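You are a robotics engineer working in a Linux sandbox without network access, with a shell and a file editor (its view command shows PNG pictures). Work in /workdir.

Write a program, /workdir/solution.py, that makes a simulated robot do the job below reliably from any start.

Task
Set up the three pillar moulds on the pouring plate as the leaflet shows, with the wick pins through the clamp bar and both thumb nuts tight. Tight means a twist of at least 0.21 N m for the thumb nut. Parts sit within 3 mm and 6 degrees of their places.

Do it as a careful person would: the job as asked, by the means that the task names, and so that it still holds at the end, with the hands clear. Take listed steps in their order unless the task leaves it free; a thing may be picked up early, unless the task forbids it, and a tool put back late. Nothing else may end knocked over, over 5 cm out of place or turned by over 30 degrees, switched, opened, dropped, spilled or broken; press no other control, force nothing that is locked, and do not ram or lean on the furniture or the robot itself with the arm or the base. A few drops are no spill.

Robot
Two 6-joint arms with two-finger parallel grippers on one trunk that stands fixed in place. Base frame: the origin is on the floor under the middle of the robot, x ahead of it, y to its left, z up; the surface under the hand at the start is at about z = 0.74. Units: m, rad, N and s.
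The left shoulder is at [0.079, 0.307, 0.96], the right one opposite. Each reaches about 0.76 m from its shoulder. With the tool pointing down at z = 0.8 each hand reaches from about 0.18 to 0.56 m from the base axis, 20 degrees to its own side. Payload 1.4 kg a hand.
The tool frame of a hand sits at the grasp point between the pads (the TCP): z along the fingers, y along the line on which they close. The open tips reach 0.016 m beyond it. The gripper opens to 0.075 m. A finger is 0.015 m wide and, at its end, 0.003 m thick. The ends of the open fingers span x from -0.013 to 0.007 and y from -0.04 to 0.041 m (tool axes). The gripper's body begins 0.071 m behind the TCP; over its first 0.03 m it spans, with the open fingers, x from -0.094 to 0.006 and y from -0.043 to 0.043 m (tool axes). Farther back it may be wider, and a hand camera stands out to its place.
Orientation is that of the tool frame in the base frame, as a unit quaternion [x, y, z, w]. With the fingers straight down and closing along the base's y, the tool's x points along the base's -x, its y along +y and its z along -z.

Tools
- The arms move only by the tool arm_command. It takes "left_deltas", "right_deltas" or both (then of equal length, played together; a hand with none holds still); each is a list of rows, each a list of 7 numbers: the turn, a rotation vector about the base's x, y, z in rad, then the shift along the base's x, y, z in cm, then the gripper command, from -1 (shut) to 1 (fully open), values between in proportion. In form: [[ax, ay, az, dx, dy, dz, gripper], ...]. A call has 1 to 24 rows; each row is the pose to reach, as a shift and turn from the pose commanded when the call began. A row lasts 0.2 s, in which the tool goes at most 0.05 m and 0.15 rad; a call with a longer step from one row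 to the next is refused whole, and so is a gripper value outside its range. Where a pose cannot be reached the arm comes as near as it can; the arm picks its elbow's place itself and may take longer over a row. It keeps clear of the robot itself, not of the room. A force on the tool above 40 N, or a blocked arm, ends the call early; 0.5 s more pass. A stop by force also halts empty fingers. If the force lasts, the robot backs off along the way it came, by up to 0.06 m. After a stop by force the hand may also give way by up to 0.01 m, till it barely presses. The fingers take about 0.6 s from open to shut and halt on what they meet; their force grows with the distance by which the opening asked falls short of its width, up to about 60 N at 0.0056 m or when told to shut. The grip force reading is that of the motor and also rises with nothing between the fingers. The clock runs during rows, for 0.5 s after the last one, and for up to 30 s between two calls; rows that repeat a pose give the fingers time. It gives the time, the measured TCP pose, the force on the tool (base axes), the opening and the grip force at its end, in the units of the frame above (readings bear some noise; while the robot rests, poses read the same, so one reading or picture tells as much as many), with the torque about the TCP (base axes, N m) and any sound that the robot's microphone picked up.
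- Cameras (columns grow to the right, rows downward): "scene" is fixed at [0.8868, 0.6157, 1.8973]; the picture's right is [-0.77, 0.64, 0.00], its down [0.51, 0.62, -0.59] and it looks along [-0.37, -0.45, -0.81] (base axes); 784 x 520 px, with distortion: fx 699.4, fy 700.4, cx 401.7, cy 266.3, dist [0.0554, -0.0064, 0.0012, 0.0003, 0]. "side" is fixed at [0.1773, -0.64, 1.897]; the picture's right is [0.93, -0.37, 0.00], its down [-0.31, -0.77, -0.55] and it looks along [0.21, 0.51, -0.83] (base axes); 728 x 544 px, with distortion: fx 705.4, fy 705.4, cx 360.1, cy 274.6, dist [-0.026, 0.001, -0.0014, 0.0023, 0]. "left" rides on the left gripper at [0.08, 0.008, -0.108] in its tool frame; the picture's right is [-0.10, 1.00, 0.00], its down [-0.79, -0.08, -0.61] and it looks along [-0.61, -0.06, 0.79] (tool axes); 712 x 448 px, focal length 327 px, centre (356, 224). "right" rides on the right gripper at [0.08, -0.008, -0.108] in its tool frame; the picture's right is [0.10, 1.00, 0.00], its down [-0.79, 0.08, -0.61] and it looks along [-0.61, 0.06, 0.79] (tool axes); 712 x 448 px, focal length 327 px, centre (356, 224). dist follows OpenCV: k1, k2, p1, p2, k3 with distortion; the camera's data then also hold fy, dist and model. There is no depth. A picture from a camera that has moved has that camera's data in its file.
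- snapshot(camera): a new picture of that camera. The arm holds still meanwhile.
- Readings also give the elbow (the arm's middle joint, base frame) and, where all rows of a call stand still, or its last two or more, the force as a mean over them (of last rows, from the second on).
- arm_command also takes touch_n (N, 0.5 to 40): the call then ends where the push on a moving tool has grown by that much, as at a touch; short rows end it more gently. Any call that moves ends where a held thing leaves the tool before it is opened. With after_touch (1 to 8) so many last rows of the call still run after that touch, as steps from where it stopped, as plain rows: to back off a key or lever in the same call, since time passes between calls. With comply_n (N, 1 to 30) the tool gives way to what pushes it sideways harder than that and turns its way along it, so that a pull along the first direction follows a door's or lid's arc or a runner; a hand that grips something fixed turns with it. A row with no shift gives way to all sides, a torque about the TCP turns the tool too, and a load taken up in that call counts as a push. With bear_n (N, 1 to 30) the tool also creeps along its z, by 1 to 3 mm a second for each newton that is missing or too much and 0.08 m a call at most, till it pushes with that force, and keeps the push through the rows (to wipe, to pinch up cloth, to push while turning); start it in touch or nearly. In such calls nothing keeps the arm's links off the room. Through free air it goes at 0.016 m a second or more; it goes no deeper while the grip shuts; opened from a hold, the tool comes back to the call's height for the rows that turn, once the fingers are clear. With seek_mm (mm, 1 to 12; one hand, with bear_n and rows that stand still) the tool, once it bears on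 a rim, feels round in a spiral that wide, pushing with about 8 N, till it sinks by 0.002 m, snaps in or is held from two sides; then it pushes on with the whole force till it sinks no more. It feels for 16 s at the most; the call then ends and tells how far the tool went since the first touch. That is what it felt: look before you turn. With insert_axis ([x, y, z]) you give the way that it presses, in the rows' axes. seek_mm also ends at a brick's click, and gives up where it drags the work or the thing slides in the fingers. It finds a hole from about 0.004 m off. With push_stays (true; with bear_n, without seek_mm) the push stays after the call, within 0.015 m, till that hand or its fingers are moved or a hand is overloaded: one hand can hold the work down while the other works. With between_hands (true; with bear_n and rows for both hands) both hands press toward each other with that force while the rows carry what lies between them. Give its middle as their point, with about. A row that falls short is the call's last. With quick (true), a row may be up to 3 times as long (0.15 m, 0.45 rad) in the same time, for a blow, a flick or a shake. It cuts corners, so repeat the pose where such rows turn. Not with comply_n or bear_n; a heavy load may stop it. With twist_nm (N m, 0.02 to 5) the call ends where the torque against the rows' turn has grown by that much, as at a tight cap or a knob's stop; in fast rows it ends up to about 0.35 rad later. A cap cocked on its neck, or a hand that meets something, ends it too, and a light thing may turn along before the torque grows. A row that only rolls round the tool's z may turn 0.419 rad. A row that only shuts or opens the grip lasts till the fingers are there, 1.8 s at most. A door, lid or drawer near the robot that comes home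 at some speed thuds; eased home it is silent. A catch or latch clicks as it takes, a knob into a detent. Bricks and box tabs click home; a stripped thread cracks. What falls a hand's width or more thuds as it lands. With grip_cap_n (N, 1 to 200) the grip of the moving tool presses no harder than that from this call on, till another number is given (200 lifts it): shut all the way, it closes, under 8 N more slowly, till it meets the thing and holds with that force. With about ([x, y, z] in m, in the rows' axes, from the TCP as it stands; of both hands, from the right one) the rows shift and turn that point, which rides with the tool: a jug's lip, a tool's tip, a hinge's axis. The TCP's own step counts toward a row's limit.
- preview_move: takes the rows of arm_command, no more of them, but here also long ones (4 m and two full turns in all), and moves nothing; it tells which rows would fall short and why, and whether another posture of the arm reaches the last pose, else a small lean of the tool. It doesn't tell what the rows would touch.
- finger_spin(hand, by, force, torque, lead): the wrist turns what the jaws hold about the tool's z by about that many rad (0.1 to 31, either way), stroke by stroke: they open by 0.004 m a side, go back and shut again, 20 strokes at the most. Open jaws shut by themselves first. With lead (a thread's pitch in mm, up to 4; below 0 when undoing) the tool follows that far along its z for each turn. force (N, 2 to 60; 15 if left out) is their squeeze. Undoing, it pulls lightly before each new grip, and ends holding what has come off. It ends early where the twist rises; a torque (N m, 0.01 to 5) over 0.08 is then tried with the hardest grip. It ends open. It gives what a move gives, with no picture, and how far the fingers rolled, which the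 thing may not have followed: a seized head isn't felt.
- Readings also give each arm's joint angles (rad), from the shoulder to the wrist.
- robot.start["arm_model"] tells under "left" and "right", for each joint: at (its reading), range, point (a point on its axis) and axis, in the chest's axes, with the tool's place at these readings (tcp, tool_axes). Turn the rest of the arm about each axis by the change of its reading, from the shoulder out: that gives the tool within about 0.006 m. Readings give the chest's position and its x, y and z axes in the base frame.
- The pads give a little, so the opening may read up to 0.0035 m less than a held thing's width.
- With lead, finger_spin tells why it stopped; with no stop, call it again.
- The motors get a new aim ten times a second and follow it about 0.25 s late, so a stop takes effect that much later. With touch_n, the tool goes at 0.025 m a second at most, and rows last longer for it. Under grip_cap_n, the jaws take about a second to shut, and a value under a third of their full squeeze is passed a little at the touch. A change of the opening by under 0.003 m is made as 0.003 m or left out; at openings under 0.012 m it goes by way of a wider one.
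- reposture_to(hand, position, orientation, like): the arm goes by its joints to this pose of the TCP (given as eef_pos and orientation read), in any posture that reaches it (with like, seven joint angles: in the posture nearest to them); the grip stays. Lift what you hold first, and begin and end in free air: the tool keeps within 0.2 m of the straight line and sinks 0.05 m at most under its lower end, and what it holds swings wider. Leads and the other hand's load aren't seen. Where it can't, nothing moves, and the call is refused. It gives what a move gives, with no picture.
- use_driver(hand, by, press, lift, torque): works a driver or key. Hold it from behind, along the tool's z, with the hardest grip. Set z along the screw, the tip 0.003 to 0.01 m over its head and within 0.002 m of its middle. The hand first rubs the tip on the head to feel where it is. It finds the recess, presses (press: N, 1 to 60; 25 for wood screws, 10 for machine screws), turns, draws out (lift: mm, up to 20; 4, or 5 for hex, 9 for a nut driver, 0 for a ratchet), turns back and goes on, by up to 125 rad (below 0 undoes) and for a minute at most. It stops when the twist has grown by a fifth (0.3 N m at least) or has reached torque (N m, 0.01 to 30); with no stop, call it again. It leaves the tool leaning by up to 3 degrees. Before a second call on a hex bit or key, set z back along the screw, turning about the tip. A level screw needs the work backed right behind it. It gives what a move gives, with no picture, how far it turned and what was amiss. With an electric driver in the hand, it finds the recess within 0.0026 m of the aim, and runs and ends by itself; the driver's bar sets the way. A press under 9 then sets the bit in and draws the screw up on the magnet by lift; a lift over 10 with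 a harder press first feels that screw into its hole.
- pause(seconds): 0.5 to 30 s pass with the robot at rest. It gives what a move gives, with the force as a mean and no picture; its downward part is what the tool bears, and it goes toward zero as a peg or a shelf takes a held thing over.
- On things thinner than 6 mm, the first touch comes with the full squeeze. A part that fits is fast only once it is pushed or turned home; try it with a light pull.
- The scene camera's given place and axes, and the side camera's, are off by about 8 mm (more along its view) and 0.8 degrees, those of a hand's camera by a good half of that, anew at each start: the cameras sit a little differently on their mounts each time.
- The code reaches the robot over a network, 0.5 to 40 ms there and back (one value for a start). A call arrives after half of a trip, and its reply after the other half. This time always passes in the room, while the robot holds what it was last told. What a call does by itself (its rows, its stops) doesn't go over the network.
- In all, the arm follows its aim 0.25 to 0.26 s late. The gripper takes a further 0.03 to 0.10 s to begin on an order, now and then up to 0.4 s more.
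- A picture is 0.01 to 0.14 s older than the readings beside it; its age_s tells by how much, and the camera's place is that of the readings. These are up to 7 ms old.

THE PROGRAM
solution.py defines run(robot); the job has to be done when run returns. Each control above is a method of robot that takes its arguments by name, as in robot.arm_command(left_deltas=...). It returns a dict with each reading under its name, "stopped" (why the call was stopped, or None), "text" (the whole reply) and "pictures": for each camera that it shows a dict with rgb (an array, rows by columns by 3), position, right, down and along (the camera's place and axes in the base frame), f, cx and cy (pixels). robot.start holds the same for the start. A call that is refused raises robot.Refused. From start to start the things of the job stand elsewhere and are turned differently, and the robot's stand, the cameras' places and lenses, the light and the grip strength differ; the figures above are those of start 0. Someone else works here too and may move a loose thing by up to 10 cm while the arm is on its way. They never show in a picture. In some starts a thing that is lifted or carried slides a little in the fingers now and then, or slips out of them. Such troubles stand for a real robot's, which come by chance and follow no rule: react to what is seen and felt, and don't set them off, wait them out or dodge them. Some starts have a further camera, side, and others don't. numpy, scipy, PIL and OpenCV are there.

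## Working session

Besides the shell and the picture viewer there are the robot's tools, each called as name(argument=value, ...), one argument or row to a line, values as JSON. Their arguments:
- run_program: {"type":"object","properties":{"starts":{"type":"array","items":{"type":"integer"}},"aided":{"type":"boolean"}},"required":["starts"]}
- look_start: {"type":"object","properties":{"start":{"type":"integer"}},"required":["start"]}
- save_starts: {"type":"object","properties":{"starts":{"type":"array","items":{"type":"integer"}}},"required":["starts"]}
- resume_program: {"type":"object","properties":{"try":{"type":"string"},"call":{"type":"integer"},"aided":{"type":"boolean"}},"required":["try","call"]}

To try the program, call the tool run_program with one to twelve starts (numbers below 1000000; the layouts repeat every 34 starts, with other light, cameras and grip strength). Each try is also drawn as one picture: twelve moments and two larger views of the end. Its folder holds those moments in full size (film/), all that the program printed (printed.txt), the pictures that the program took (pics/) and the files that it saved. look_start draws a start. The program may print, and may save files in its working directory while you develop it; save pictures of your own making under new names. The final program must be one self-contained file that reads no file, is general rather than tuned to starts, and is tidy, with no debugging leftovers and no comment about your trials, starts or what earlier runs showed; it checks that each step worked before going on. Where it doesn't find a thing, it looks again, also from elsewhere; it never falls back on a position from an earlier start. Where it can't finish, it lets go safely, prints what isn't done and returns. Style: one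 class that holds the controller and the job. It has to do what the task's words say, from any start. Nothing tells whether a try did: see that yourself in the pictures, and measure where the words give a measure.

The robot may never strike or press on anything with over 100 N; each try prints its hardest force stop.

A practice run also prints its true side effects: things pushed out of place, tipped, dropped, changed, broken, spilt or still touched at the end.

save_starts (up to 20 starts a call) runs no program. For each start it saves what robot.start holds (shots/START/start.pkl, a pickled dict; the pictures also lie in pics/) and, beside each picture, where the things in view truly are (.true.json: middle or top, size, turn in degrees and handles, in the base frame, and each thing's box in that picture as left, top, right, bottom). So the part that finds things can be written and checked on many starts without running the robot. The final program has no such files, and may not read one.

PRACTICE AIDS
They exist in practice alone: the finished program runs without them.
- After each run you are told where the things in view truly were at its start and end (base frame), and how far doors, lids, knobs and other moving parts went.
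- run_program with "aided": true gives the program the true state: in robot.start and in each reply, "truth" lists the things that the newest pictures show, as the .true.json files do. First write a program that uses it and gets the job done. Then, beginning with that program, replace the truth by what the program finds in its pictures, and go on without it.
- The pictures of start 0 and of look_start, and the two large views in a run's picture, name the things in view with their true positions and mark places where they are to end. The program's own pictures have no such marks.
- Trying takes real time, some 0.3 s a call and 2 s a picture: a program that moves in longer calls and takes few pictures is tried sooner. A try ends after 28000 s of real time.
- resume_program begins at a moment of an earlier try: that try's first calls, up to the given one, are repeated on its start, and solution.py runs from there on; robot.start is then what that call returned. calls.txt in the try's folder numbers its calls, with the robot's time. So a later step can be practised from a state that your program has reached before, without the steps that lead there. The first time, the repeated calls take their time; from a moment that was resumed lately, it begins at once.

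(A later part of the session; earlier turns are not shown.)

```bash
cd /workdir; cat src/a_head.py src/b_belief.py
```

```text
"""Sets up the pillar mould rack: seals, wick pins, tubes, clamp bar, collars and thumb nuts.

Lengths are in mm, angles in rad, poses are 4 x 4 matrices. The hand cameras measure each part by
fitting its edges. One Kalman filter holds the parts' poses together with the errors of the arms
and of the camera mounts, so every picture also calibrates the arm that took it.
"""
from functools import cache, partial
from itertools import product
from types import SimpleNamespace as Record

import cv2
import numpy as np
from scipy.ndimage import gaussian_filter1d
from scipy.sparse.csgraph import dijkstra
from scipy.spatial import ConvexHull, KDTree
from scipy.spatial.transform import Rotation

HANDS = ('left', 'right')
JOINTS = [0, 1, 3, 4, 5, 6]             # the six real joints among the seven readings
FRICTION = np.array([4, 8, 6, 4, 6, 4]) / 1000      # by how much each joint trails its command
STIFFNESS = np.array([80, 80, 80, 10, 10, 10])      # of the joints, in N m per rad
DEG = np.pi / 180
BOARD = 751.                            # the height of the work board
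OPEN = 75.
POCKETS = {'hexagon': (6, 26, -78), 'round': (0, 28, 0), 'square': (4, 24, 78)}   # sides, half width, place
STUDS = (-130, 130)
STUD_TOP = 142.5
CLAMPED = 130.                          # the height of a tight nut over the board
# height: of the seat, catches: the heights above it where the part meets a guide, over: from where it comes down,
# aside: from where the seat is first seen, feel: by how many degrees it is rocked to find its guides,
# force: that pushes it home, rock: whether it is rocked meanwhile, short and lean: by how many mm and degrees it may stay off
SEATS = {name: Record(**dict(zip(('height', 'catches', 'over', 'aside', 'feel', 'force', 'rock', 'short', 'lean'), numbers)))
         for name, numbers in dict(seal=(12, [5], 22, 0, 0, 4, 1, 1.6, 1.8), pin=(24, [8], 25, 0, 0, 5, 0, 2, 6),
                                   tube=(24, [8], 118, 0, 0, 10, 1, 2, 2), bar=(109, [33.5, 23], 48, -45, 1.2, 7, 0, 2, 2),
                                   collar=(121, [21.5], 38, 0, 0, 0, 0, 3, 4), nut=(135, [7.5], 25, 0, 0, 6, 0, 5.8, 4)).items()}
NEEDED = {'plate': 1, 'wick pin': 3, 'clamp bar': 1, 'collar': 2, 'thumb nut': 2,
          **{f'{form} {part}': 1 for form in POCKETS for part in ('seal', 'tube')}}
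FINGER_OUTLINE = np.array([[-36.9, .3, -28.5], [-14, -.7, -.1], [-5.7, -.7, 8.7], [-2.1, -.2, 14.6], [5.7, .1, 14.6],
                           [7.8, 1.7, 13.1], [8.8, 4.7, -8.9], [9.6, 6.7, -19.7], [9.2, 20.8, -52]])
GOOD, SURE = .72, .9                    # how clearly a part's edges show, against the camera's usual
FAINT = .1                              # by how much the dark plate's edges show less
HUES = {'round seal': 178, 'hexagon seal': 27, 'square seal': 340, 'clamp bar': 18, 'thumb nut': 43}
TRUNK = np.array([[1, 0, 0, 163], [0, 1, 0, 420], [0, -1, 0, 420], [0, 0, 1, 852.]])
LEAFLET = np.array([[0, -1, 0, -145], [0, 0, 1, 290.]])      # the space behind the plate, in the plate's frame
LANE = np.array([[0, -110, 0.]])        # a point of the board in front of the plate, in the plate's frame
STEP, FINE = 7.5 * DEG, 4 * DEG         # by how much a loose and a snug nut are turned in a row
SNUG, TIGHT = .15, .33                  # torques in N m, the second with a margin for the joints' friction
TILTS = np.arange(0, 61, 10) * DEG      # of the fingers against a part's axis
ANY_TILT = np.arange(-90, 91, 10) * DEG
BACK = 70.                              # how far the hand stands back from a part to look at it
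PAD = np.array([2.3, 0, 11])             # the point of the tool frame that is put on a part's axis


def require(condition, trouble):
    if not condition:
        raise RuntimeError(trouble)


def seen(thing):
    return thing.score is not None and thing.score > GOOD


def pose(place=(0, 0, 0), turn=None, yaw=0.):
    T = twist([*place, 0, 0, yaw])
    if turn is not None:
        T[:3, :3] = turn
    return T


def twist(x):
    """The pose, or poses, for rows of a shift and a rotation vector."""
    x = np.array(x, float)
    T = np.tile(np.eye(4), x.shape[:-1] + (1, 1))
    T[..., :3, :3] = Rotation.from_rotvec(x[..., 3:]).as_matrix()
    T[..., :3, 3] = x[..., :3]
    return T


def inv(T):
    return np.linalg.inv(T)


def put(T, points):
    return points @ np.swapaxes(T[..., :3, :3], -1, -2) + T[..., None, :3, 3]


def shifted(T, by):
    return pose(by) @ T


def gap(A, B):
    """The shift and the rotation vector that lead from pose A to pose B, in the outer frame's axes."""
    turn = Rotation.from_matrix(B[..., :3, :3] @ np.swapaxes(A[..., :3, :3], -1, -2))
    return np.concatenate([B[..., :3, 3] - A[..., :3, 3], turn.as_rotvec()], -1)


def moved(T, by):
    """The inverse of gap: T shifted and turned about its own origin."""
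    return pose(T[:3, 3] + by[:3], Rotation.from_rotvec(by[3:]).as_matrix() @ T[:3, :3])


def skew(v):
    return np.array([[0, -v[2], v[1]], [v[2], 0, -v[0]], [-v[1], v[0], 0]])


def adjoint(T):
    R = T[:3, :3]
    return np.block([[R, skew(T[:3, 3]) @ R], [np.zeros((3, 3)), R]])


def spread(across, up, tilt, turn):
    """A pose covariance from standard deviations in mm and degrees."""
    return np.diag(np.square([across, across, up, tilt * DEG, tilt * DEG, turn * DEG]))


def pointing(tilt, yaw):
    """The tool's orientation with the fingers tilted from straight down toward the heading yaw."""
    return Rotation.from_euler('ZY', [yaw, np.pi - tilt]).as_matrix()


def grip(shape, tilt):
    """The tool's pose in the frame of a part that it holds, with the fingers closing along the part's y."""
    T = pose(turn=pointing(tilt, 0)) @ pose(-PAD)
    return shifted(T, [0, 0, shape.tips - put(T, gripper(0).cloud[:8])[:, 2].min()])


def resample(curve, steps, shares):
    """The points of a curve at shares of its length, which is the sum of the steps between its points."""
    length = np.r_[0, np.cumsum(steps + 1e-6)]
    return np.transpose([np.interp(shares * length[-1], length, column) for column in curve.T])


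def alike(shape):
    """The moves that leave a part as it is."""
    count = shape.sides or 24
    turns = twist(np.outer(np.arange(count) * 2 * np.pi / count, np.eye(6)[5]))
    return np.vstack([turns, turns @ twist([*2 * shape.middle, np.pi, 0, 0])]) if shape.flips else turns


def lying(shape, yaw, lean, roll):
    """The pose of a part that leans toward the heading yaw, with its middle over the origin and its lowest point level with it."""
    T = pose(turn=Rotation.from_euler('ZYZ', [yaw, lean, roll]).as_matrix()) @ pose(-shape.middle)
    return shifted(T, [0, 0, -put(T, shape.cloud)[:, 2].min()])


def heading(T):
    return np.arctan2(T[1, 0], T[0, 0])


def upright(T):
    """The pose of a part that stands on the board under T."""
    return pose([*T[:2, 3], BOARD], yaw=heading(T))


def flats(sides):
    angle = (np.arange(sides or 24) + (sides == 6) / 2) * 2 * np.pi / (sides or 24)
    return np.c_[np.cos(angle), np.sin(angle)]


def corners(sides, half, x):
    N, h = flats(sides), np.resize(half, sides)
    return np.array([np.linalg.solve(N[[i - 1, i]], h[[i - 1, i]]) for i in range(sides)]) + [x, 0]


def line(a, b, step):
    """Samples of an edge: rows of a point, the edge's direction and the length that the sample stands for."""
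    a, b = np.array(a, float), np.array(b, float)
    length = np.linalg.norm(b - a)
    n = max(2, int(length / step))
    return np.c_[a + (np.arange(n)[:, None] + .5) / n * (b - a), np.tile([*(b - a) / length, length / n], (n, 1))]


def ring(sides, half, z, x=0, step=2.):
    if sides:
        C = np.c_[corners(sides, half, x), np.full(sides, z)]
        return np.vstack([line(C[i - 1], C[i], step) for i in range(sides)])
    n = max(12, int(2 * np.pi * half / step))
    c, s = np.cos(np.arange(n) * 2 * np.pi / n), np.sin(np.arange(n) * 2 * np.pi / n)
    return np.c_[x + half * c, half * s, np.full(n, z), -s, c, 0 * c, np.full(n, 2 * np.pi * half / n)]


def prism(sides, half, z0, z1, x=0):
    """The faces of an upright prism: rows of the outward normal and the offset."""
    N = flats(sides)
    return np.vstack([np.c_[N, np.zeros(len(N)), np.resize(half, len(N)) + N[:, 0] * x], [0, 0, 1, z1], [0, 0, -1, -z0]])


def model(rings, walls, solids, soft=False, flips=False, holds=((0, 0, 0),), leans=(0, 16, 32), **facts):
    """A part's look and bulk. Its origin is the middle of its underside.

    rings: level edges (sides, half width, z, x), walls: (sides, half width, z0, z1, x),
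    solids: a wall's numbers and the half width and floor of a hole in it, or None,
    flips: whether both its ends are alike, holds: where the fingers may take it (x, y, turn),
    leans: by how many degrees it may lean after a fall.
    """
    edges = [ring(*r, step=2. if np.max(r[1]) < 100 else 5.) for r in rings]
    edges += [line([*c, z0], [*c, z1], 2.) for sides, half, z0, z1, x in walls if sides for c in corners(sides, half, x)]
    bodies = [(prism(*s[:5]), s[5] and prism(s[0], s[5][0], s[5][1], s[3] + 1, s[4])) for s in solids]
    cloud = np.vstack([ring(sides, half, z, x, 9.)[::6 if np.max(half) < 5 else 1, :3] for sides, half, z0, z1, x, _ in solids
                       for z in np.linspace(z0, z1, 2 + int((z1 - z0) / (5 if np.max(half) < 5 else 20)))])
    middle = (cloud.min(0) + cloud.max(0)) / 2
    return Record(edges=np.vstack(edges), rods=[w[1:] for w in walls if not w[0]], bodies=bodies, cloud=cloud,
                  feet=np.array([[x, 0, 0.] for x in np.array([-1, 1]) * (cloud[:, 0].max() if facts['sides'] else 0)]),
                  holds=[pose([x, y, 0], yaw=yaw) for x, y, yaw in holds], soft=soft, flips=flips, leans=np.array(leans) * DEG,
                  middle=middle, radius=np.linalg.norm(cloud - middle, axis=1).max(), **facts)


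def kit():
    """The models of the parts.

    sides: symmetry (0 is round), width: across the grip, tips: the fingertips' height in the grip,
    tone: points that show the part's colour.
    """
    parts = {}
    rings, walls = [(4, (149.6, 44.6), .5, 0), (4, (149.6, 44.6), 11.6, 0)], []
    solids = [(4, (149.8, 44.8), 0, 12, 0, None)]
    for form, (n, a, x) in POCKETS.items():
        rim, boss = a + .45 + 3.15 * (np.cos(np.pi / n) if n else 1), a - 5.9
        rings += [(n, rim, 12, x), (n, rim, 16.9, x), (n, a + .45, 15.5, x), (n, a + .45, 12, x)]
        solids += [(n, rim, 12, 15.5, x, (a + .45, 0)), (n, rim, 15.5, 17, x, (a + 1.8, 0))]
        parts[form + ' seal'] = model(
            [(n, half, z, 0) for half, z in ((a, .8), (a, 11.7), (boss, 12), (boss, 18.4), (boss - 1.5, 20), (13.65, 20),
                                             (12.45, 18.8), (12.45, 12))],
            [(n, a, .8, 11.7, 0), (n, boss, 12, 18.4, 0)],
            [(n, a, .8, 11.7, 0, None), (n, boss, 11.7, 18.4, 0, (12.45, 12)), (n, boss - 1.5, 18.4, 20, 0, (13.65, 12))],
            sides=n, width=2 * boss, tips=12.9, soft=True, tone=ring(n, a - 3, 12)[:, :3])
        parts[form + ' tube'] = model(
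            [(n, a - 3, 0, 0), (n, a - 3, 85, 0), (n, a - 5.5, 84.8, 0)], [(n, a - 3, 0, 85, 0)],
            [(n, a - 3, 0, 85, 0, (a - 5.5, -1))], sides=n, width=2 * a - 6, tips=54, flips=True, leans=(90, 76, 58, 40, 20, 0),
            tone=ring(n, a - 3, 60)[:, :3])
    for x in STUDS:
        rings += [(0, 3.9, 12, x), (0, 2.9, STUD_TOP, x)]
        walls += [(0, 3.95, 12, 140, x)]
        solids += [(0, 4, 12, 140.5, x, None), (0, 2.9, 140.5, STUD_TOP, x, None)]
    parts['plate'] = model(rings, walls, solids, sides=1, width=60, tips=3, holds=[(0, 59, np.pi / 2)],
                           tone=line([-145, 38, 12], [145, 38, 12], 9)[:, :3])
    parts['wick pin'] = model([(0, 11.8, .2, 0), (0, 12, 4.4, 0)], [(0, 1.5, 4.4, 107, 0)],
                              [(0, 12, 0, 4.4, 0, None), (0, 1.5, 4.4, 108, 0, None)],
                              sides=0, width=3, tips=42, leans=(96, 110, 84, 66, 44, 20, 0), tone=ring(0, 7, 4.4)[:, :3])
    parts['clamp bar'] = model(
        [(4, (150, 11), 0, 0), (4, (150, 11), 12, 0)] + [(0, 4.55, 12, x) for x in STUDS]
        + [(0, 2.8, 12, x) for _, _, x in POCKETS.values()], [(4, (150, 11), 0, 12, 0)], [(4, (150, 11), 0, 12, 0, None)],
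        sides=2, width=22, tips=2, holds=[(x, 0, 0) for x in (0, -30, 30)], tone=line([-145, 7, 12], [145, 7, 12], 9)[:, :3])
    parts['collar'] = model([(0, 11, .2, 0), (0, 11, 9, 0), (0, 4.4, 8.1, 0)], [(0, 11, 0, 9, 0)],
                            [(0, 11, 0, 8.1, 0, (4.4, -1)), (0, 11, 8.1, 9, 0, (5.5, -1))],
                            sides=0, width=22, tips=1.5, tone=ring(0, 8, 9)[:, :3])
    parts['thumb nut'] = model([(0, 14.7, 4, 0), (0, 14.7, 14, 0), (0, 13.7, 15.1, 0), (0, 4.3, 15, 0), (0, 9.3, 0, 0)],
                               [(0, 14.7, 4, 14, 0)],
                               [(0, 9.3, 0, 4, 0, None), (0, 14.7, 4, 14, 0, None), (0, 13.7, 14, 15, 0, None)],
                               sides=0, width=29, tips=3, tone=ring(0, 9, 15)[:, :3])
    return parts


def squeezed(shape, ratio):
    """The model of a soft part that the fingers have narrowed along its y."""
    def narrow(faces):
        faces = faces / [1, ratio, 1, 1]
        return faces / np.linalg.norm(faces[:, :3], axis=1)[:, None]

    edges = shape.edges * [1, ratio, 1, 1, ratio, 1, 1]
    edges[:, 3:6] /= np.linalg.norm(edges[:, 3:6], axis=1)[:, None]
    bodies = [(narrow(body), None if hole is None else narrow(hole)) for body, hole in shape.bodies]
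    return Record(**{**vars(shape), 'edges': edges, 'rods': [], 'bodies': bodies})


@cache
def gripper(opening):
    """The hand in its tool frame as convex bodies: the fingers, the body, the wrist and the camera."""
    def slab(*rows):
        return [(x, y, z) for z, x0, x1, y0, y1 in rows for x in (x0, x1) for y in (y0, y1)]

    knee = (-19, -32, 10, 0, 8)
    finger = [slab((14.6, -2.2, 5.8, 0, 2.5), (11, -5, 8, 0, 3.3), knee),
              slab(knee, (-42, -60, 10, 0, 18), (-54, -95, 10, 0, 24), (-71, -95, 10, 0, 25))]
    pieces = [(np.array(p) + [0, opening / 2, 0]) * [1, side, 1] for side in (-1, 1) for p in finger]
    pieces += [slab((-62, -94, 7, -43, 43), (-110, -94, 7, -43, 43)), slab((-110, -80, -8, -36, 36), (-205, -80, -8, -36, 36)),
               slab((-105, 0, 70, -12, 12), (-128, 0, 70, -12, 12)),
               slab((-97, 90, 91, -22, 22), (-118, 66, 109, -22, 22), (-139, 84, 85, -22, 22))]
    faces = [np.unique(ConvexHull(p).equations.round(6), axis=0) * [1, 1, 1, -1] for p in pieces]
    edges = np.vstack([line(*(FINGER_OUTLINE[i:i + 2] + [0, opening / 2, 0]) * [1, side, 1], 2.)
                       for side in (-1, 1) for i in range(len(FINGER_OUTLINE) - 1)])
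    return Record(faces=faces, bodies=[(f + [0, 0, 0, 1.2], None) for f in faces[:5]], cloud=np.vstack(pieces), edges=edges,
                  rods=[], middle=np.array([-40., 0, -45]), radius=120.)


def apart(bodies, clouds):
    """The least distance from any of the convex bodies, for each cloud of points."""
    faces = np.vstack(bodies).astype(np.float32)
    starts = np.cumsum([0] + [len(body) for body in bodies[:-1]])
    return np.array([np.maximum.reduceat(faces[:, :3] @ cloud.T.astype(np.float32) - faces[:, 3:], starts).min(initial=99) for cloud in clouds])


def carried(T, faces):
    """The faces of a body that has been moved to the pose T."""
    normals = faces[:, :3] @ T[:3, :3].T
    return np.c_[normals, faces[:, 3] + normals @ T[:3, 3]]


def crossing(faces, grow, points, eye):
    """The stretch of each line of sight, from its point (0) to the eye (1), that lies inside a convex body."""
    a = points @ faces[:, :3].T - faces[:, 3] - grow
    d = faces[:, :3] @ eye - faces[:, 3] - grow - a
    t = -a / np.where(np.abs(d) < 1e-9, 1e-9, d)
    return np.where(d <= -1e-9, t, 0).max(1), np.where(d > -1e-9, t, 1).min(1)


def hidden(shape, points, eye):
    result = np.zeros(len(points), bool)
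    for body, hole in shape.bodies:
        enter, leave = crossing(body, -.3, points, eye)
        hit = leave > enter
        if hole is not None and hit.any():
            first, last = crossing(hole, .3, points[hit], eye)
            hit[hit] = (first > enter[hit] + 1e-6) | (last < leave[hit] - 1e-6)
        result |= hit
    return result


class MouldRack:
    """The controller and the job."""

    def __init__(self, robot):
        self.robot, self.reply = robot, robot.start
        self.kit = kit()
        self.P = np.zeros((0, 0))
        self.nodes, self.things = [], []
        self.arms = {hand: self.make_arm(hand) for hand in HANDS}
        self.plate = self.site = None
        self.lost, self.strayed, self.done, self.shaken = [], set(), set(), False
        self.dice, self.mishaps = np.random.default_rng(0), 0

    # ---- The filter: a tree of uncertain poses ----

    def add_node(self, T, parent, covariance, **facts):
        n = len(self.P)
        self.P = np.pad(self.P, (0, 6))
        self.P[n:, n:] = covariance
        self.nodes.append(Record(T=T, parent=parent, block=slice(n, n + 6), **facts))
        return self.nodes[-1]

    def add_thing(self, name, T, covariance):
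        self.things.append(self.add_node(T, None, covariance, name=name, shape=self.kit[name], score=None,
                                         placed=None, astray=False, snug=False, tries=0))
        return self.things[-1]

    def forget(self, thing):
        """Marks a thing that has left its place to be searched for."""
        W = self.where(thing)
        if thing is self.plate:
            self.reset(thing, upright(W), None, self.resting(10, 5))
            thing.astray = True
        else:
            self.things = [t for t in self.things if t is not thing]
            self.lost.append(W[:3, 3])
        self.strayed.add(thing.name)

    @staticmethod
    def resting(across, turn, T=np.eye(4)):
        """The covariance of a thing that rests at the pose T and may have been pushed about."""
        A = np.kron(np.eye(2), T[:3, :3].T)
        return A @ spread(across, .15, .1, turn) @ A.T

    def reset(self, node, T, parent, covariance):
        """Forgets what was known of a node and gives it a pose relative to a parent."""
        node.T, node.parent = T, parent
        self.P[node.block] = self.P[:, node.block] = 0
        self.P[node.block, node.block] = covariance

    def locate(self, node):
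        """A node's pose in the base frame, and how it changes in its own axes with the filter's state."""
        J = np.zeros((6, len(self.P)))
        if node is None:
            return np.eye(4), J
        T, J = self.locate(node.parent)
        if hasattr(node, 'hand'):
            arm = self.arms[node.hand]
            F, rates = self.forward(arm, arm.q + arm.offset.T)
            link = inv(arm.foot) @ F
            T, J = T @ link, adjoint(inv(link)) @ J
            J[:, arm.offset.block] = np.kron(np.eye(2), F[:3, :3].T) @ rates
        J = adjoint(inv(node.T)) @ J
        J[:, node.block] += np.eye(6)
        return T @ node.T, J

    def where(self, node):
        return self.locate(node)[0]

    def correct(self, G, H, pull):
        """A Kalman update by a measurement of G x with information H and information vector pull."""
        K = self.P @ G.T @ inv(np.eye(6) + H @ G @ self.P @ G.T)
        x = K @ pull
        self.P -= K @ H @ G @ self.P
        self.P = (self.P + self.P.T) / 2
        for node in self.nodes:
            node.T = node.T + x[node.block] if node.T.ndim == 1 else node.T @ twist(x[node.block])

    # ---- The arms ----

    def make_arm(self, hand):
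        spec, chest = self.reply['arm_model'][hand], 1000 * np.array(self.reply['chest position'])
        points = 1000 * np.array(spec['point'])[JOINTS] + chest
        axes = np.array(spec['axis'])[JOINTS]
        axes /= np.linalg.norm(axes, axis=1)[:, None]
        screws = np.zeros((6, 4, 4))
        for K, axis, point in zip(screws, axes, points):
            K[:3, :3], K[:3, 3] = skew(axis), np.cross(point, axis)
        tool = pose(1000 * np.array(spec['tcp']) + chest, Rotation.from_matrix(np.transpose(spec['tool_axes'])).as_matrix())
        arm = Record(hand=hand, points=points, axes=axes, screws=screws, zero=np.array(spec['at'])[JOINTS], zero_tool=tool,
                     limits=np.array(spec['range'])[JOINTS].T, foot=pose(points[0]), grip=OPEN, load=None, held=0.,
                     mounted=False, adrift=False, clarity=.6, sag=np.zeros(6), friction=FRICTION.copy())
        arm.limits[0, 2] = .4       # the elbow never comes straight
        self.read(arm)
        arm.aim = arm.seen_at = arm.reading
        picture = self.reply['pictures'][hand]
        camera = pose(1000 * np.array(picture['position']), Rotation.from_matrix(
            np.c_[picture['right'], picture['down'], picture['along']]).as_matrix())
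        arm.offset = self.add_node(np.zeros(6), None, np.diag(np.square([.7, .8, .8, 1.8, 1.8, 1.8])) * DEG ** 2)
        arm.base = self.add_node(arm.foot, None, spread(6, 4, .5, .5))
        arm.tool = self.add_node(np.eye(4), arm.base, spread(.5, .5, .12, .12), hand=hand)
        arm.camera = self.add_node(inv(arm.reading) @ camera, arm.tool, spread(4, 6, .6, .4))
        return arm

    def other(self, arm):
        return self.arms[HANDS[arm.hand == 'left']]

    def read(self, arm):
        r, hand = self.reply, arm.hand
        arm.reading = pose(1000 * np.array(r[hand + '_eef_pos']), Rotation.from_quat(r[hand + '_orientation']).as_matrix())
        arm.q = self.backward(arm, arm.reading, np.array(r[hand + '_joint angles'])[JOINTS], arm.limits + [[-1], [1]], 2)[0]
        arm.opening = 1000 * r[hand + '_width']

    @staticmethod
    def forward(arm, q):
        """The tool's pose for joint angles q, and its rates of shift and turn for each joint."""
        T, points, axes = np.tile(np.eye(4), q.shape[:-1] + (1, 1)), [], []
        for i, K in enumerate(arm.screws):
            points.append(T[..., :3, :3] @ arm.points[i] + T[..., :3, 3])
            axes.append(T[..., :3, :3] @ arm.axes[i])
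            angle = (q[..., i] - arm.zero[i])[..., None, None]
            T = T @ (np.eye(4) + np.sin(angle) * K + (1 - np.cos(angle)) * (K @ K))
        T = T @ arm.zero_tool
        points, axes = np.stack(points, -2), np.stack(axes, -2)
        return T, np.swapaxes(np.concatenate([np.cross(axes, T[..., None, :3, 3] - points), axes], -1), -1, -2)

    def backward(self, arm, T, q, limits, rounds):
        """Joint angles for poses T, from the guess q on, and by how much they miss."""
        weight = np.array([1, 1, 1, 200, 200, 200.])
        for _ in range(rounds):
            F, rates = self.forward(arm, q)
            J = rates * weight[:, None]
            step = np.linalg.solve(np.swapaxes(J, -1, -2) @ J + 10 * np.eye(6),
                                   np.swapaxes(J, -1, -2) @ (gap(F, T) * weight)[..., None])[..., 0]
            q = np.clip(q + step / np.maximum(1, np.abs(step).max(-1, keepdims=True) / .5), *limits)
        return q, np.linalg.norm(gap(self.forward(arm, q)[0], T) * weight, axis=-1)

    def true_pose(self, arm, q):
        """Where the tool truly is at joint readings q."""
        return arm.base.T @ inv(arm.foot) @ self.forward(arm, q + arm.offset.T)[0] @ arm.tool.T

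    def joints_for(self, arm, T, guess=None):
        """The joint readings at which the tool truly is at T, and the joints' leeway there, which is 0 out of reach.

        The limits hold both for the readings and for the joints' true angles.
        """
        rounds = 6
        if guess is None:
            out = T[..., :2, 3] - arm.points[0, :2]
            guess = [0, .4, 1.5, .8, 1.57, 0] + np.arctan2(out[..., 1:], out[..., :1]) * np.eye(6)[0] * arm.axes[0, 2]
            rounds = 14
        q, miss = self.backward(arm, arm.foot @ inv(arm.base.T) @ T @ inv(arm.tool.T), guess + arm.offset.T, arm.limits + arm.offset.T, rounds)
        true, short = self.backward(arm, T, q, arm.limits, 5)
        both = np.stack([q - arm.offset.T, true])
        return both[0], np.minimum(both - arm.limits[0], arm.limits[1] - both).min(0) * (np.maximum(miss, short) < 1)[..., None]
```

```bash
cd /workdir; cat src/f_job.py
```

```text
    # ---- Handling ----

    def sight(self, arm, thing):
        """Takes a picture that has to show a thing."""
        self.look(arm)
        if not seen(thing) and not thing.placed:
            self.forget(thing)
        require(seen(thing), f'the {thing.name} is not where it was')

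    def approach(self, thing, plan):
        """Brings an open hand to its hold on a part, with two looks on the way."""
        arm, shape = plan.arm, thing.shape

        def target(back):
            return self.where(thing) @ plan.turn @ plan.link @ pose([0, 0, -back])

        require(plan.cost < np.inf, f'the {thing.name} is out of reach')
        arm.grip = min(shape.width + 30, OPEN)
        require(self.reach(arm, target(BACK)), f'the way to the {thing.name} is blocked')
        self.sight(arm, thing)
        require(not self.lost, 'something has been moved')
        arm.grip = min(shape.width + (8 if shape.soft else 18), OPEN)
        self.glide(arm, target(16))
        self.sight(arm, thing)
        require(self.settle(arm, target(0), PAD[None], .7), f'the hand does not get round the {thing.name}')

    def grasp(self, thing, plan):
        """Grips a part and lifts it."""
        arm, shape = plan.arm, thing.shape
        self.approach(thing, plan)
        self.jaws(arm, 0, grip_cap_n=10 if shape.soft else 200 if shape.radius > 100 else 40)
        if not (.6 * shape.width if shape.soft else max(shape.width - 4.5, .5)) < arm.opening < shape.width + 2.5:
            self.jaws(arm, shape.width + 18)
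            self.back_off(arm)
            self.forget(thing)
            raise RuntimeError(f'the grip on the {thing.name} failed')
        ideal = inv(plan.link)
        off = gap(ideal, inv(self.where(arm.tool)) @ self.where(thing) @ plan.turn) * [1, 0, 1, 0, 1, 0]
        self.reset(thing, moved(ideal, off), arm.tool, 0)
        self.P[thing.block, thing.block] = self.slack(thing) / 2
        arm.load, arm.held = thing, arm.opening
        self.lift(arm)

    def lift(self, arm):
        """Raises the held part clear of the board or of all that stands on the plate, and lets go where it is stuck."""
        thing, rise = arm.load, 20
        W, T = self.where(thing), self.where(arm.tool)
        if not self.vacant(W[None, :3, 3], 0)[0]:
            way = SEATS[thing.name.split()[-1]]
            rise = np.clip(BOARD + way.height + way.over - W[2, 3], 5, 120)
        for height in sorted({min(rise, 20), rise}):
            goal = shifted(T, [0, 0, height])
            if self.glide(arm, goal, pace=8, free=False) and gap(self.where(arm.tool), goal)[2] > 13:
                self.release(arm, inv(self.where(self.plate)) @ self.where(thing), self.plate, spread(2, 3, 2, 2))
                raise RuntimeError(f'the {thing.name} is stuck')

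    def release(self, arm, T, parent, covariance):
        """Lets go of the held part, which then lies at T in the parent's frame, backs away and looks at it."""
        self.drive(arm, [arm.q], free=False)
        thing, arm.load = arm.load, None
        thing.shape = self.kit[thing.name]
        self.reset(thing, T, parent, covariance)
        self.jaws(arm, thing.shape.width + 6)
        self.back_off(arm)
        self.sight(arm, thing)

    def back_off(self, arm):
        return any(self.glide(arm, self.where(arm.tool) @ pose([0, 0, -back]), pace=12) for back in (BACK, 50, 30, 15))

    def put_down(self, arm, W):
        """Sets the held part on the board at the pose W."""
        thing = arm.load
        turn = self.stance(arm, thing, W, inv(thing.T), 20, thing.shape.width + 6)[1]
        require(turn is not None and self.reach(arm, shifted(W @ turn @ inv(thing.T), [0, 0, 20])),
                f'the {thing.name} cannot be put down')
        self.look(arm)
        T = W @ turn @ inv(thing.T)
        self.glide(arm, T, pace=4, free=False)
        self.press(arm, T, thing.T[:3, 3], 4)
        W = moved(W @ turn, gap(W @ turn, self.where(thing)) * [1, 1, 0, 0, 0, 1])
        self.release(arm, W, None, self.resting(2, 2, W))

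    def shift(self, thing, spots, fit=lambda W: True):
        """Takes a part to the first of the poses on the board that a hand gets to and that is fit for what follows."""
        grips = self.grips(thing, self.where(thing), ANY_TILT)
        for W in spots if grips else ():
            plan = self.plan(thing, grips, W, 20, 8)
            if plan.cost < np.inf and fit(W):
                self.grasp(thing, plan)
                return self.put_down(plan.arm, W)
        raise RuntimeError(f'the {thing.name} is out of reach')

    def lay_aside(self, arm):
        thing = arm.load
        self.put_down(arm, next((W for W in self.spots(thing, self.where(thing)[:3, 3])
                                 if self.stance(arm, thing, W, inv(thing.T), 20, thing.shape.width + 6)[1] is not None), self.site))

    def fetch(self, name, seat, over):
        """Picks up a part with a hand that also gets to its seat, by way of other places on the board if need be."""
        def plan_from(W):
            return self.plan(thing, self.grips(thing, W), self.where(self.plate) @ seat, over)

        def helps(W):
            return plan_from(W).cost < np.inf if W[2, 2] > .9 else self.grips(thing, W, ANY_TILT[4:6])

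        for _ in range(3):
            for thing in self.loose(name):
                plan = plan_from(self.where(thing))
                if plan.cost < np.inf:
                    self.grasp(thing, plan)
                    return plan.arm
            self.shift(thing, self.spots(thing, (self.where(self.plate) @ seat)[:3, 3]), helps)
        raise RuntimeError(f'the {name} is out of reach')

    def short_of(self, thing, seat):
        """The shift and turn by which a part is off its seat on the plate."""
        return gap(self.where(self.plate) @ seat, self.where(thing))

    def insert(self, arm, seat, way):
        """Sets the held part into its seat, a pose in the plate's frame, and lets go of it."""
        thing = arm.load
        turn = self.stance(arm, thing, self.where(self.plate) @ seat, inv(thing.T), way.over, thing.shape.width + 6)[1]
        if turn is None:
            self.lay_aside(arm)
            raise RuntimeError(f'the {thing.name} has to be taken anew')
        seat = seat @ turn

        def target(height):
            """The tool's pose with the part at a height over its seat; after each miss a little to another side."""
            side = min(thing.tries, 1) * np.array([np.cos(2.4 * thing.tries), np.sin(2.4 * thing.tries)])
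            return self.where(self.plate) @ seat @ pose([*side, height]) @ inv(thing.T)

        def sight_rack():
            aligned = self.look(arm).aligned
            rack = [t for t in self.things if (t.placed or t is self.plate) and t.score is not None]
            self.plate.astray = not aligned or bool(rack) and not any(map(seen, rack))
            require(not self.plate.astray, 'the plate is not where it was')

        def goes_home():
            for catch in way.catches:
                if way.feel:
                    self.press(arm, target(catch), thing.T[:3, 3], 1.5, way.feel * DEG)
                self.glide(arm, target(max(catch - 11, -1)), pace=3, free=False)
                self.P[self.plate.block, self.plate.block] += spread(.3, 0, 0, .1)
                if catch > 12 and self.short_of(thing, seat)[2] > catch - 5.5:
                    return False
            if catch > 12:
                self.glide(arm, target(-1), pace=3, free=False)
            if way.force:
                self.press(arm, target(-1), thing.T[:3, 3], way.force, way.rock * (2.5 if thing.shape.sides else 8) * DEG)
            self.look(arm)
            return self.short_of(thing, seat)[2] < way.short

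        entry = way.catches[0]
        require(self.reach(arm, shifted(target(way.over), self.site[:3, 1] * way.aside)), 'the way to the plate is blocked')
        sight_rack()
        if way.over > entry + 30:
            self.glide(arm, target(entry + 14))
            sight_rack()
        for _ in range(4):
            self.glide(arm, target(entry + 5), pace=5)
            sight_rack()
            self.settle(arm, target(entry + 2.5), put(thing.T, thing.shape.feet), .6)
            if goes_home():
                break
            thing.tries += 1
            self.lift(arm)
        else:
            raise RuntimeError(f'the {thing.name} does not go home')
        above = pose([0, 0, max(self.short_of(thing, seat)[2] - 1.5, 0)])
        self.release(arm, seat @ above, self.plate, spread(.7, 1.2, 1.5, 1.5))
        off = self.short_of(thing, seat)
        require(np.linalg.norm(off[:2]) < 2.5 and off[2] < way.short and np.linalg.norm(off[3:5]) < way.lean * DEG,
                f'the {thing.name} does not sit in its place')
        return thing

    # ---- The nuts ----

    def twist_felt(self, arm, nut):
        """The torque with which the hand at rest turns a nut clockwise."""
        lever = (self.where(arm.tool) - self.where(nut))[:3, 3] / 1000
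        return self.reply[arm.hand + '_wrist_torque'][2] + np.cross(lever, self.reply[arm.hand + '_ft_force'])[2]

    def around(self, nut, swing, yaws):
        """The tool's poses on a nut at some headings."""
        return np.array([pose(self.where(nut)[:3, 3] - [0, 0, .5], yaw=yaw) @ swing.link for yaw in yaws])

    def stroke(self, nut, swing, torque):
        """Turns the gripped nut through one swing, once it is snug in small steps. Returns whether it took the torque."""
        arm, yaw, step = swing.arm, swing.yaws[0], FINE
        for _ in range(60):
            turn = min(step if nut.snug else np.pi, yaw - swing.yaws[-1])
            if turn < DEG:
                break
            yaws = np.linspace(yaw, yaw - turn, 2 + int(turn / STEP - .01))[1:]
            through = self.drive(arm, self.joints_for(arm, self.around(nut, swing, yaws), arm.q)[0], free=False,
                                 **({'twist_nm': SNUG} if turn > FINE else {}))
            require(arm.opening > nut.shape.width - 4, 'the thumb nut slipped out of the grip')
            felt, low = self.twist_felt(arm, nut), nut.T[2, 3] < CLAMPED + 2
            yaw = yaws[-1] if through else yaw + gap(self.around(nut, swing, [yaw])[0], self.where(arm.tool))[5]
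            nut.snug |= low and (felt > SNUG or not through)
            if low and felt > torque:
                return True
            step = FINE if felt > .12 or not through else min(2 * step, 4 * STEP)
        return False

    def screw(self, nut, torque, height=-np.inf):
        """Turns a nut down, stroke by stroke, till it takes the torque or is at the height."""
        swing = self.swing(self.where(nut)[:3, 3])
        require(swing.value > -np.inf, 'a thumb nut is out of reach')
        arm = swing.arm
        arm.grip = nut.shape.width + 12
        require(self.reach(arm, self.around(nut, swing, swing.yaws)[0] @ pose([0, 0, -30])), 'the way to a thumb nut is blocked')
        for _ in range(45):
            self.P[nut.block, nut.block] += spread(0, .6, 0, 0)
            self.sight(arm, nut)
            if nut.T[2, 3] < height:
                break
            require(self.settle(arm, self.around(nut, swing, swing.yaws)[0], PAD[None], 1.2), 'the hand does not get round a thumb nut')
            self.jaws(arm, 0, grip_cap_n=200 if nut.snug else 40)
            try:
                done = self.stroke(nut, swing, torque)
            finally:
                self.jaws(arm, nut.shape.width + 11)
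            if done:
                break
            self.drive(arm, self.joints_for(arm, self.around(nut, swing, swing.yaws[-3::-2]), arm.q)[0], quick=True)
        else:
            raise RuntimeError('a thumb nut does not come tight')
        self.back_off(arm)
        self.sight(arm, nut)

    # ---- The job ----

    def survey(self):
        for arm in self.arms.values():
            arm.mounted = arm.mounted or self.see_fingers(self.view(arm, self.robot.start['pictures'][arm.hand]))
        self.plate = self.plate or self.find_plate()
        self.site = self.where(self.plate)
        self.find(put(self.site, LANE)[0], fallen=False)

    def pull(self, arm, link, W):
        """Pulls the hooked plate to the pose W, harder each time, with a force square to the fingers so that they stay down."""
        toward = -W[:3, 1]
        goal = shifted(W @ link, 8 * toward)
        try:
            for force in np.arange(6, 20, 1.5):
                self.glide(arm, goal, pace=4, free=False, wrench=np.r_[force * goal[:3, 0], 0, 0, 0])
                if gap(self.where(arm.tool), goal)[:3] @ toward < 5:
                    break
        finally:
            self.reset(self.plate, shifted(W, gap(goal, self.where(arm.tool))[:3] * [1, 1, 0]), None, self.resting(10, 5))
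            self.plate.astray = True
        self.drive(arm, [arm.q], free=False)

    def draw_plate(self):
        """Draws the plate nearer by its rear edge, where it stands too far off for setting the bar on."""
        bar, way = self.loose('clamp bar')[0], SEATS['bar']

        def cost(pull):
            W = self.where(self.plate) @ pose([0, 5 - pull, 0])
            return self.plan(bar, self.grips(bar, W @ pose([0, -115, 0])), W @ pose([0, 0, way.height]), way.over).cost + pull / 40

        if cost(0) < np.inf:
            return
        W = self.where(self.plate) @ pose([0, -min(range(12, 73, 4), key=cost), 0])
        for thing in self.things:
            if thing is not self.plate and apart([carried(W, self.plate.shape.bodies[0][0])], [put(self.where(thing), thing.shape.cloud)]) < 15:
                self.shift(thing, [W @ pose([0, -115, 0])] if thing is bar else self.spots(thing, self.site[:3, 3] - 150 * self.site[:3, 1]))
        plan = self.plan(self.plate, self.grips(self.plate, self.where(self.plate)), W, 0)
        self.approach(self.plate, plan)
        self.pull(plan.arm, plan.link, W)
        self.withdraw()
        self.catch_up()
        require(cost(5) < np.inf, 'the plate stands too far off')

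    def depth(self, thing):
        """How far back on the board a thing lies. Those in front are taken first, so that the others can be carried low."""
        return -np.inf if thing.parent is not None else (inv(self.site) @ self.where(thing))[1, 3]

    def loose(self, name):
        """The parts of a kind that are not yet in place; where there are none, it searches for them."""
        if name in self.missing() and all(t.placed for t in self.things if t.name == name):
            self.find(put(self.site, LANE)[0])
        things = sorted((t for t in self.things if t.name == name and not t.placed), key=self.depth)
        require(things, f'no {name} is to be seen')
        return things

    def mount(self, name, x, what):
        """Puts a part in its place, at x along the plate."""
        way = SEATS[name.split()[-1]]
        under = [t for t in self.things if t.placed and t.shape.soft and abs(t.T[0, 3] - x) < 5]
        seat = under[0].T @ pose([0, 0, 12]) if way.height == 24 else pose([x, 0, way.height])
        for arm in self.arms.values():
            if arm.load is not None and arm.load.name != name:
                self.lay_aside(arm)
        arm = next((arm for arm in self.arms.values() if arm.load is not None), None) or self.fetch(name, seat, way.over)
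        thing = self.insert(arm, seat, way)
        height = thing.T[2, 3] if name == 'thumb nut' else seat[2, 3]
        self.reset(thing, pose([*seat[:2, 3], height], yaw=heading(thing.T)), self.plate, spread(.2, .05, .05, .5))
        thing.placed = what

    def tighten(self, x, *limits):
        self.screw(min((t for t in self.things if t.name == 'thumb nut'), key=lambda t: abs(t.T[0, 3] - x)), *limits)

    def steps(self):
        """The steps that are left, in the leaflet's order: what each achieves, and the step."""
        def first(name):
            return min((self.depth(t) for t in self.things if t.name == name), default=0)

        mounts = [(part.format(form), POCKETS[form][2], f'{part.format(form)} at the {form} pocket')
                  for part in ('{} seal', 'wick pin', '{} tube') for form in sorted(POCKETS, key=lambda form: first(part.format(form)))]
        mounts.append(('clamp bar', 0, 'clamp bar on'))
        mounts += [(part, x, f'{part} on the {side} stud') for part in ('collar', 'thumb nut') for side, x in zip(HANDS, STUDS)]
        left, right = STUDS
        steps = [('parts found', self.survey), ('plate within reach', self.draw_plate),
                 *((what, partial(self.mount, name, x, what)) for name, x, what in mounts),
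                 ('left nut run down', partial(self.tighten, left, SNUG, CLAMPED + 1.1)),
                 ('right nut run down', partial(self.tighten, right, SNUG)),
                 ('left nut tight', partial(self.tighten, left, TIGHT)),
                 ('right nut tight', partial(self.tighten, right, TIGHT)),
                 ('left nut checked', partial(self.tighten, left, TIGHT))]
        return [(what, step) for what, step in steps if what not in self.done]

    def advance(self):
        what, step = self.steps()[0]
        step()
        self.done.add(what)

    def withdraw(self):
        """Takes the hands straight away from whatever they are near."""
        for arm in self.arms.values():
            if self.room([self.where(arm.tool)], arm.opening, arm.load, self.surroundings(arm.load))[0] < 15:
                self.back_off(arm) if arm.load is None else self.lift(arm)

    def check_pins(self):
        """Looks whether a falling part has knocked out one of the wick pins that stand bare, and has it set again."""
        for pin in [t for t in self.things if t.name == 'wick pin' and t.placed]:
            if not any(t.placed and t.shape.flips and abs(t.T[0, 3] - pin.T[0, 3]) < 5 for t in self.things):
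                point = self.where(pin)[:3, 3]
                if not any(self.peer(point, turns) and (pin.score or 0) > SURE for turns in ((-.3, 0, .3), (-1, -.6), (.6, 1))):
                    self.done.discard(pin.placed)
                    self.forget(pin)

    def catch_up(self):
        """Finds again what has left its place."""
        if self.plate is not None and self.plate.astray:
            self.find_plate_again()
        while self.lost or self.shaken:
            if self.lost:
                near, self.lost = self.lost[-1], []
                self.find(near)
            else:
                self.check_pins()
                self.shaken = False

    def attempt(self, step):
        """Does a step, and after a mishap does it again from a fresh look. Returns the last mishap if it stays undone."""
        trouble = None
        for self.mishaps in range(7):
            try:
                if trouble:
                    self.withdraw()
                self.catch_up()
                return step()
            except (RuntimeError, self.robot.Refused) as error:
                trouble = error
        return trouble

    def let_go(self):
        self.withdraw()
        for arm in self.arms.values():
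            if arm.load is not None:
                self.lay_aside(arm)
            require(self.park(arm), 'an arm cannot get clear')

    def run(self):
        trouble = None
        while self.steps() and not trouble:
            trouble = self.attempt(self.advance)
        if trouble:
            print(f'Stopped, as {trouble}. Not done:', '; '.join(what for what, _ in self.steps()))
        trouble = self.attempt(self.let_go)
        if trouble:
            print(f'The hands are not clear, as {trouble}.')


def run(robot):
    MouldRack(robot).run()
```

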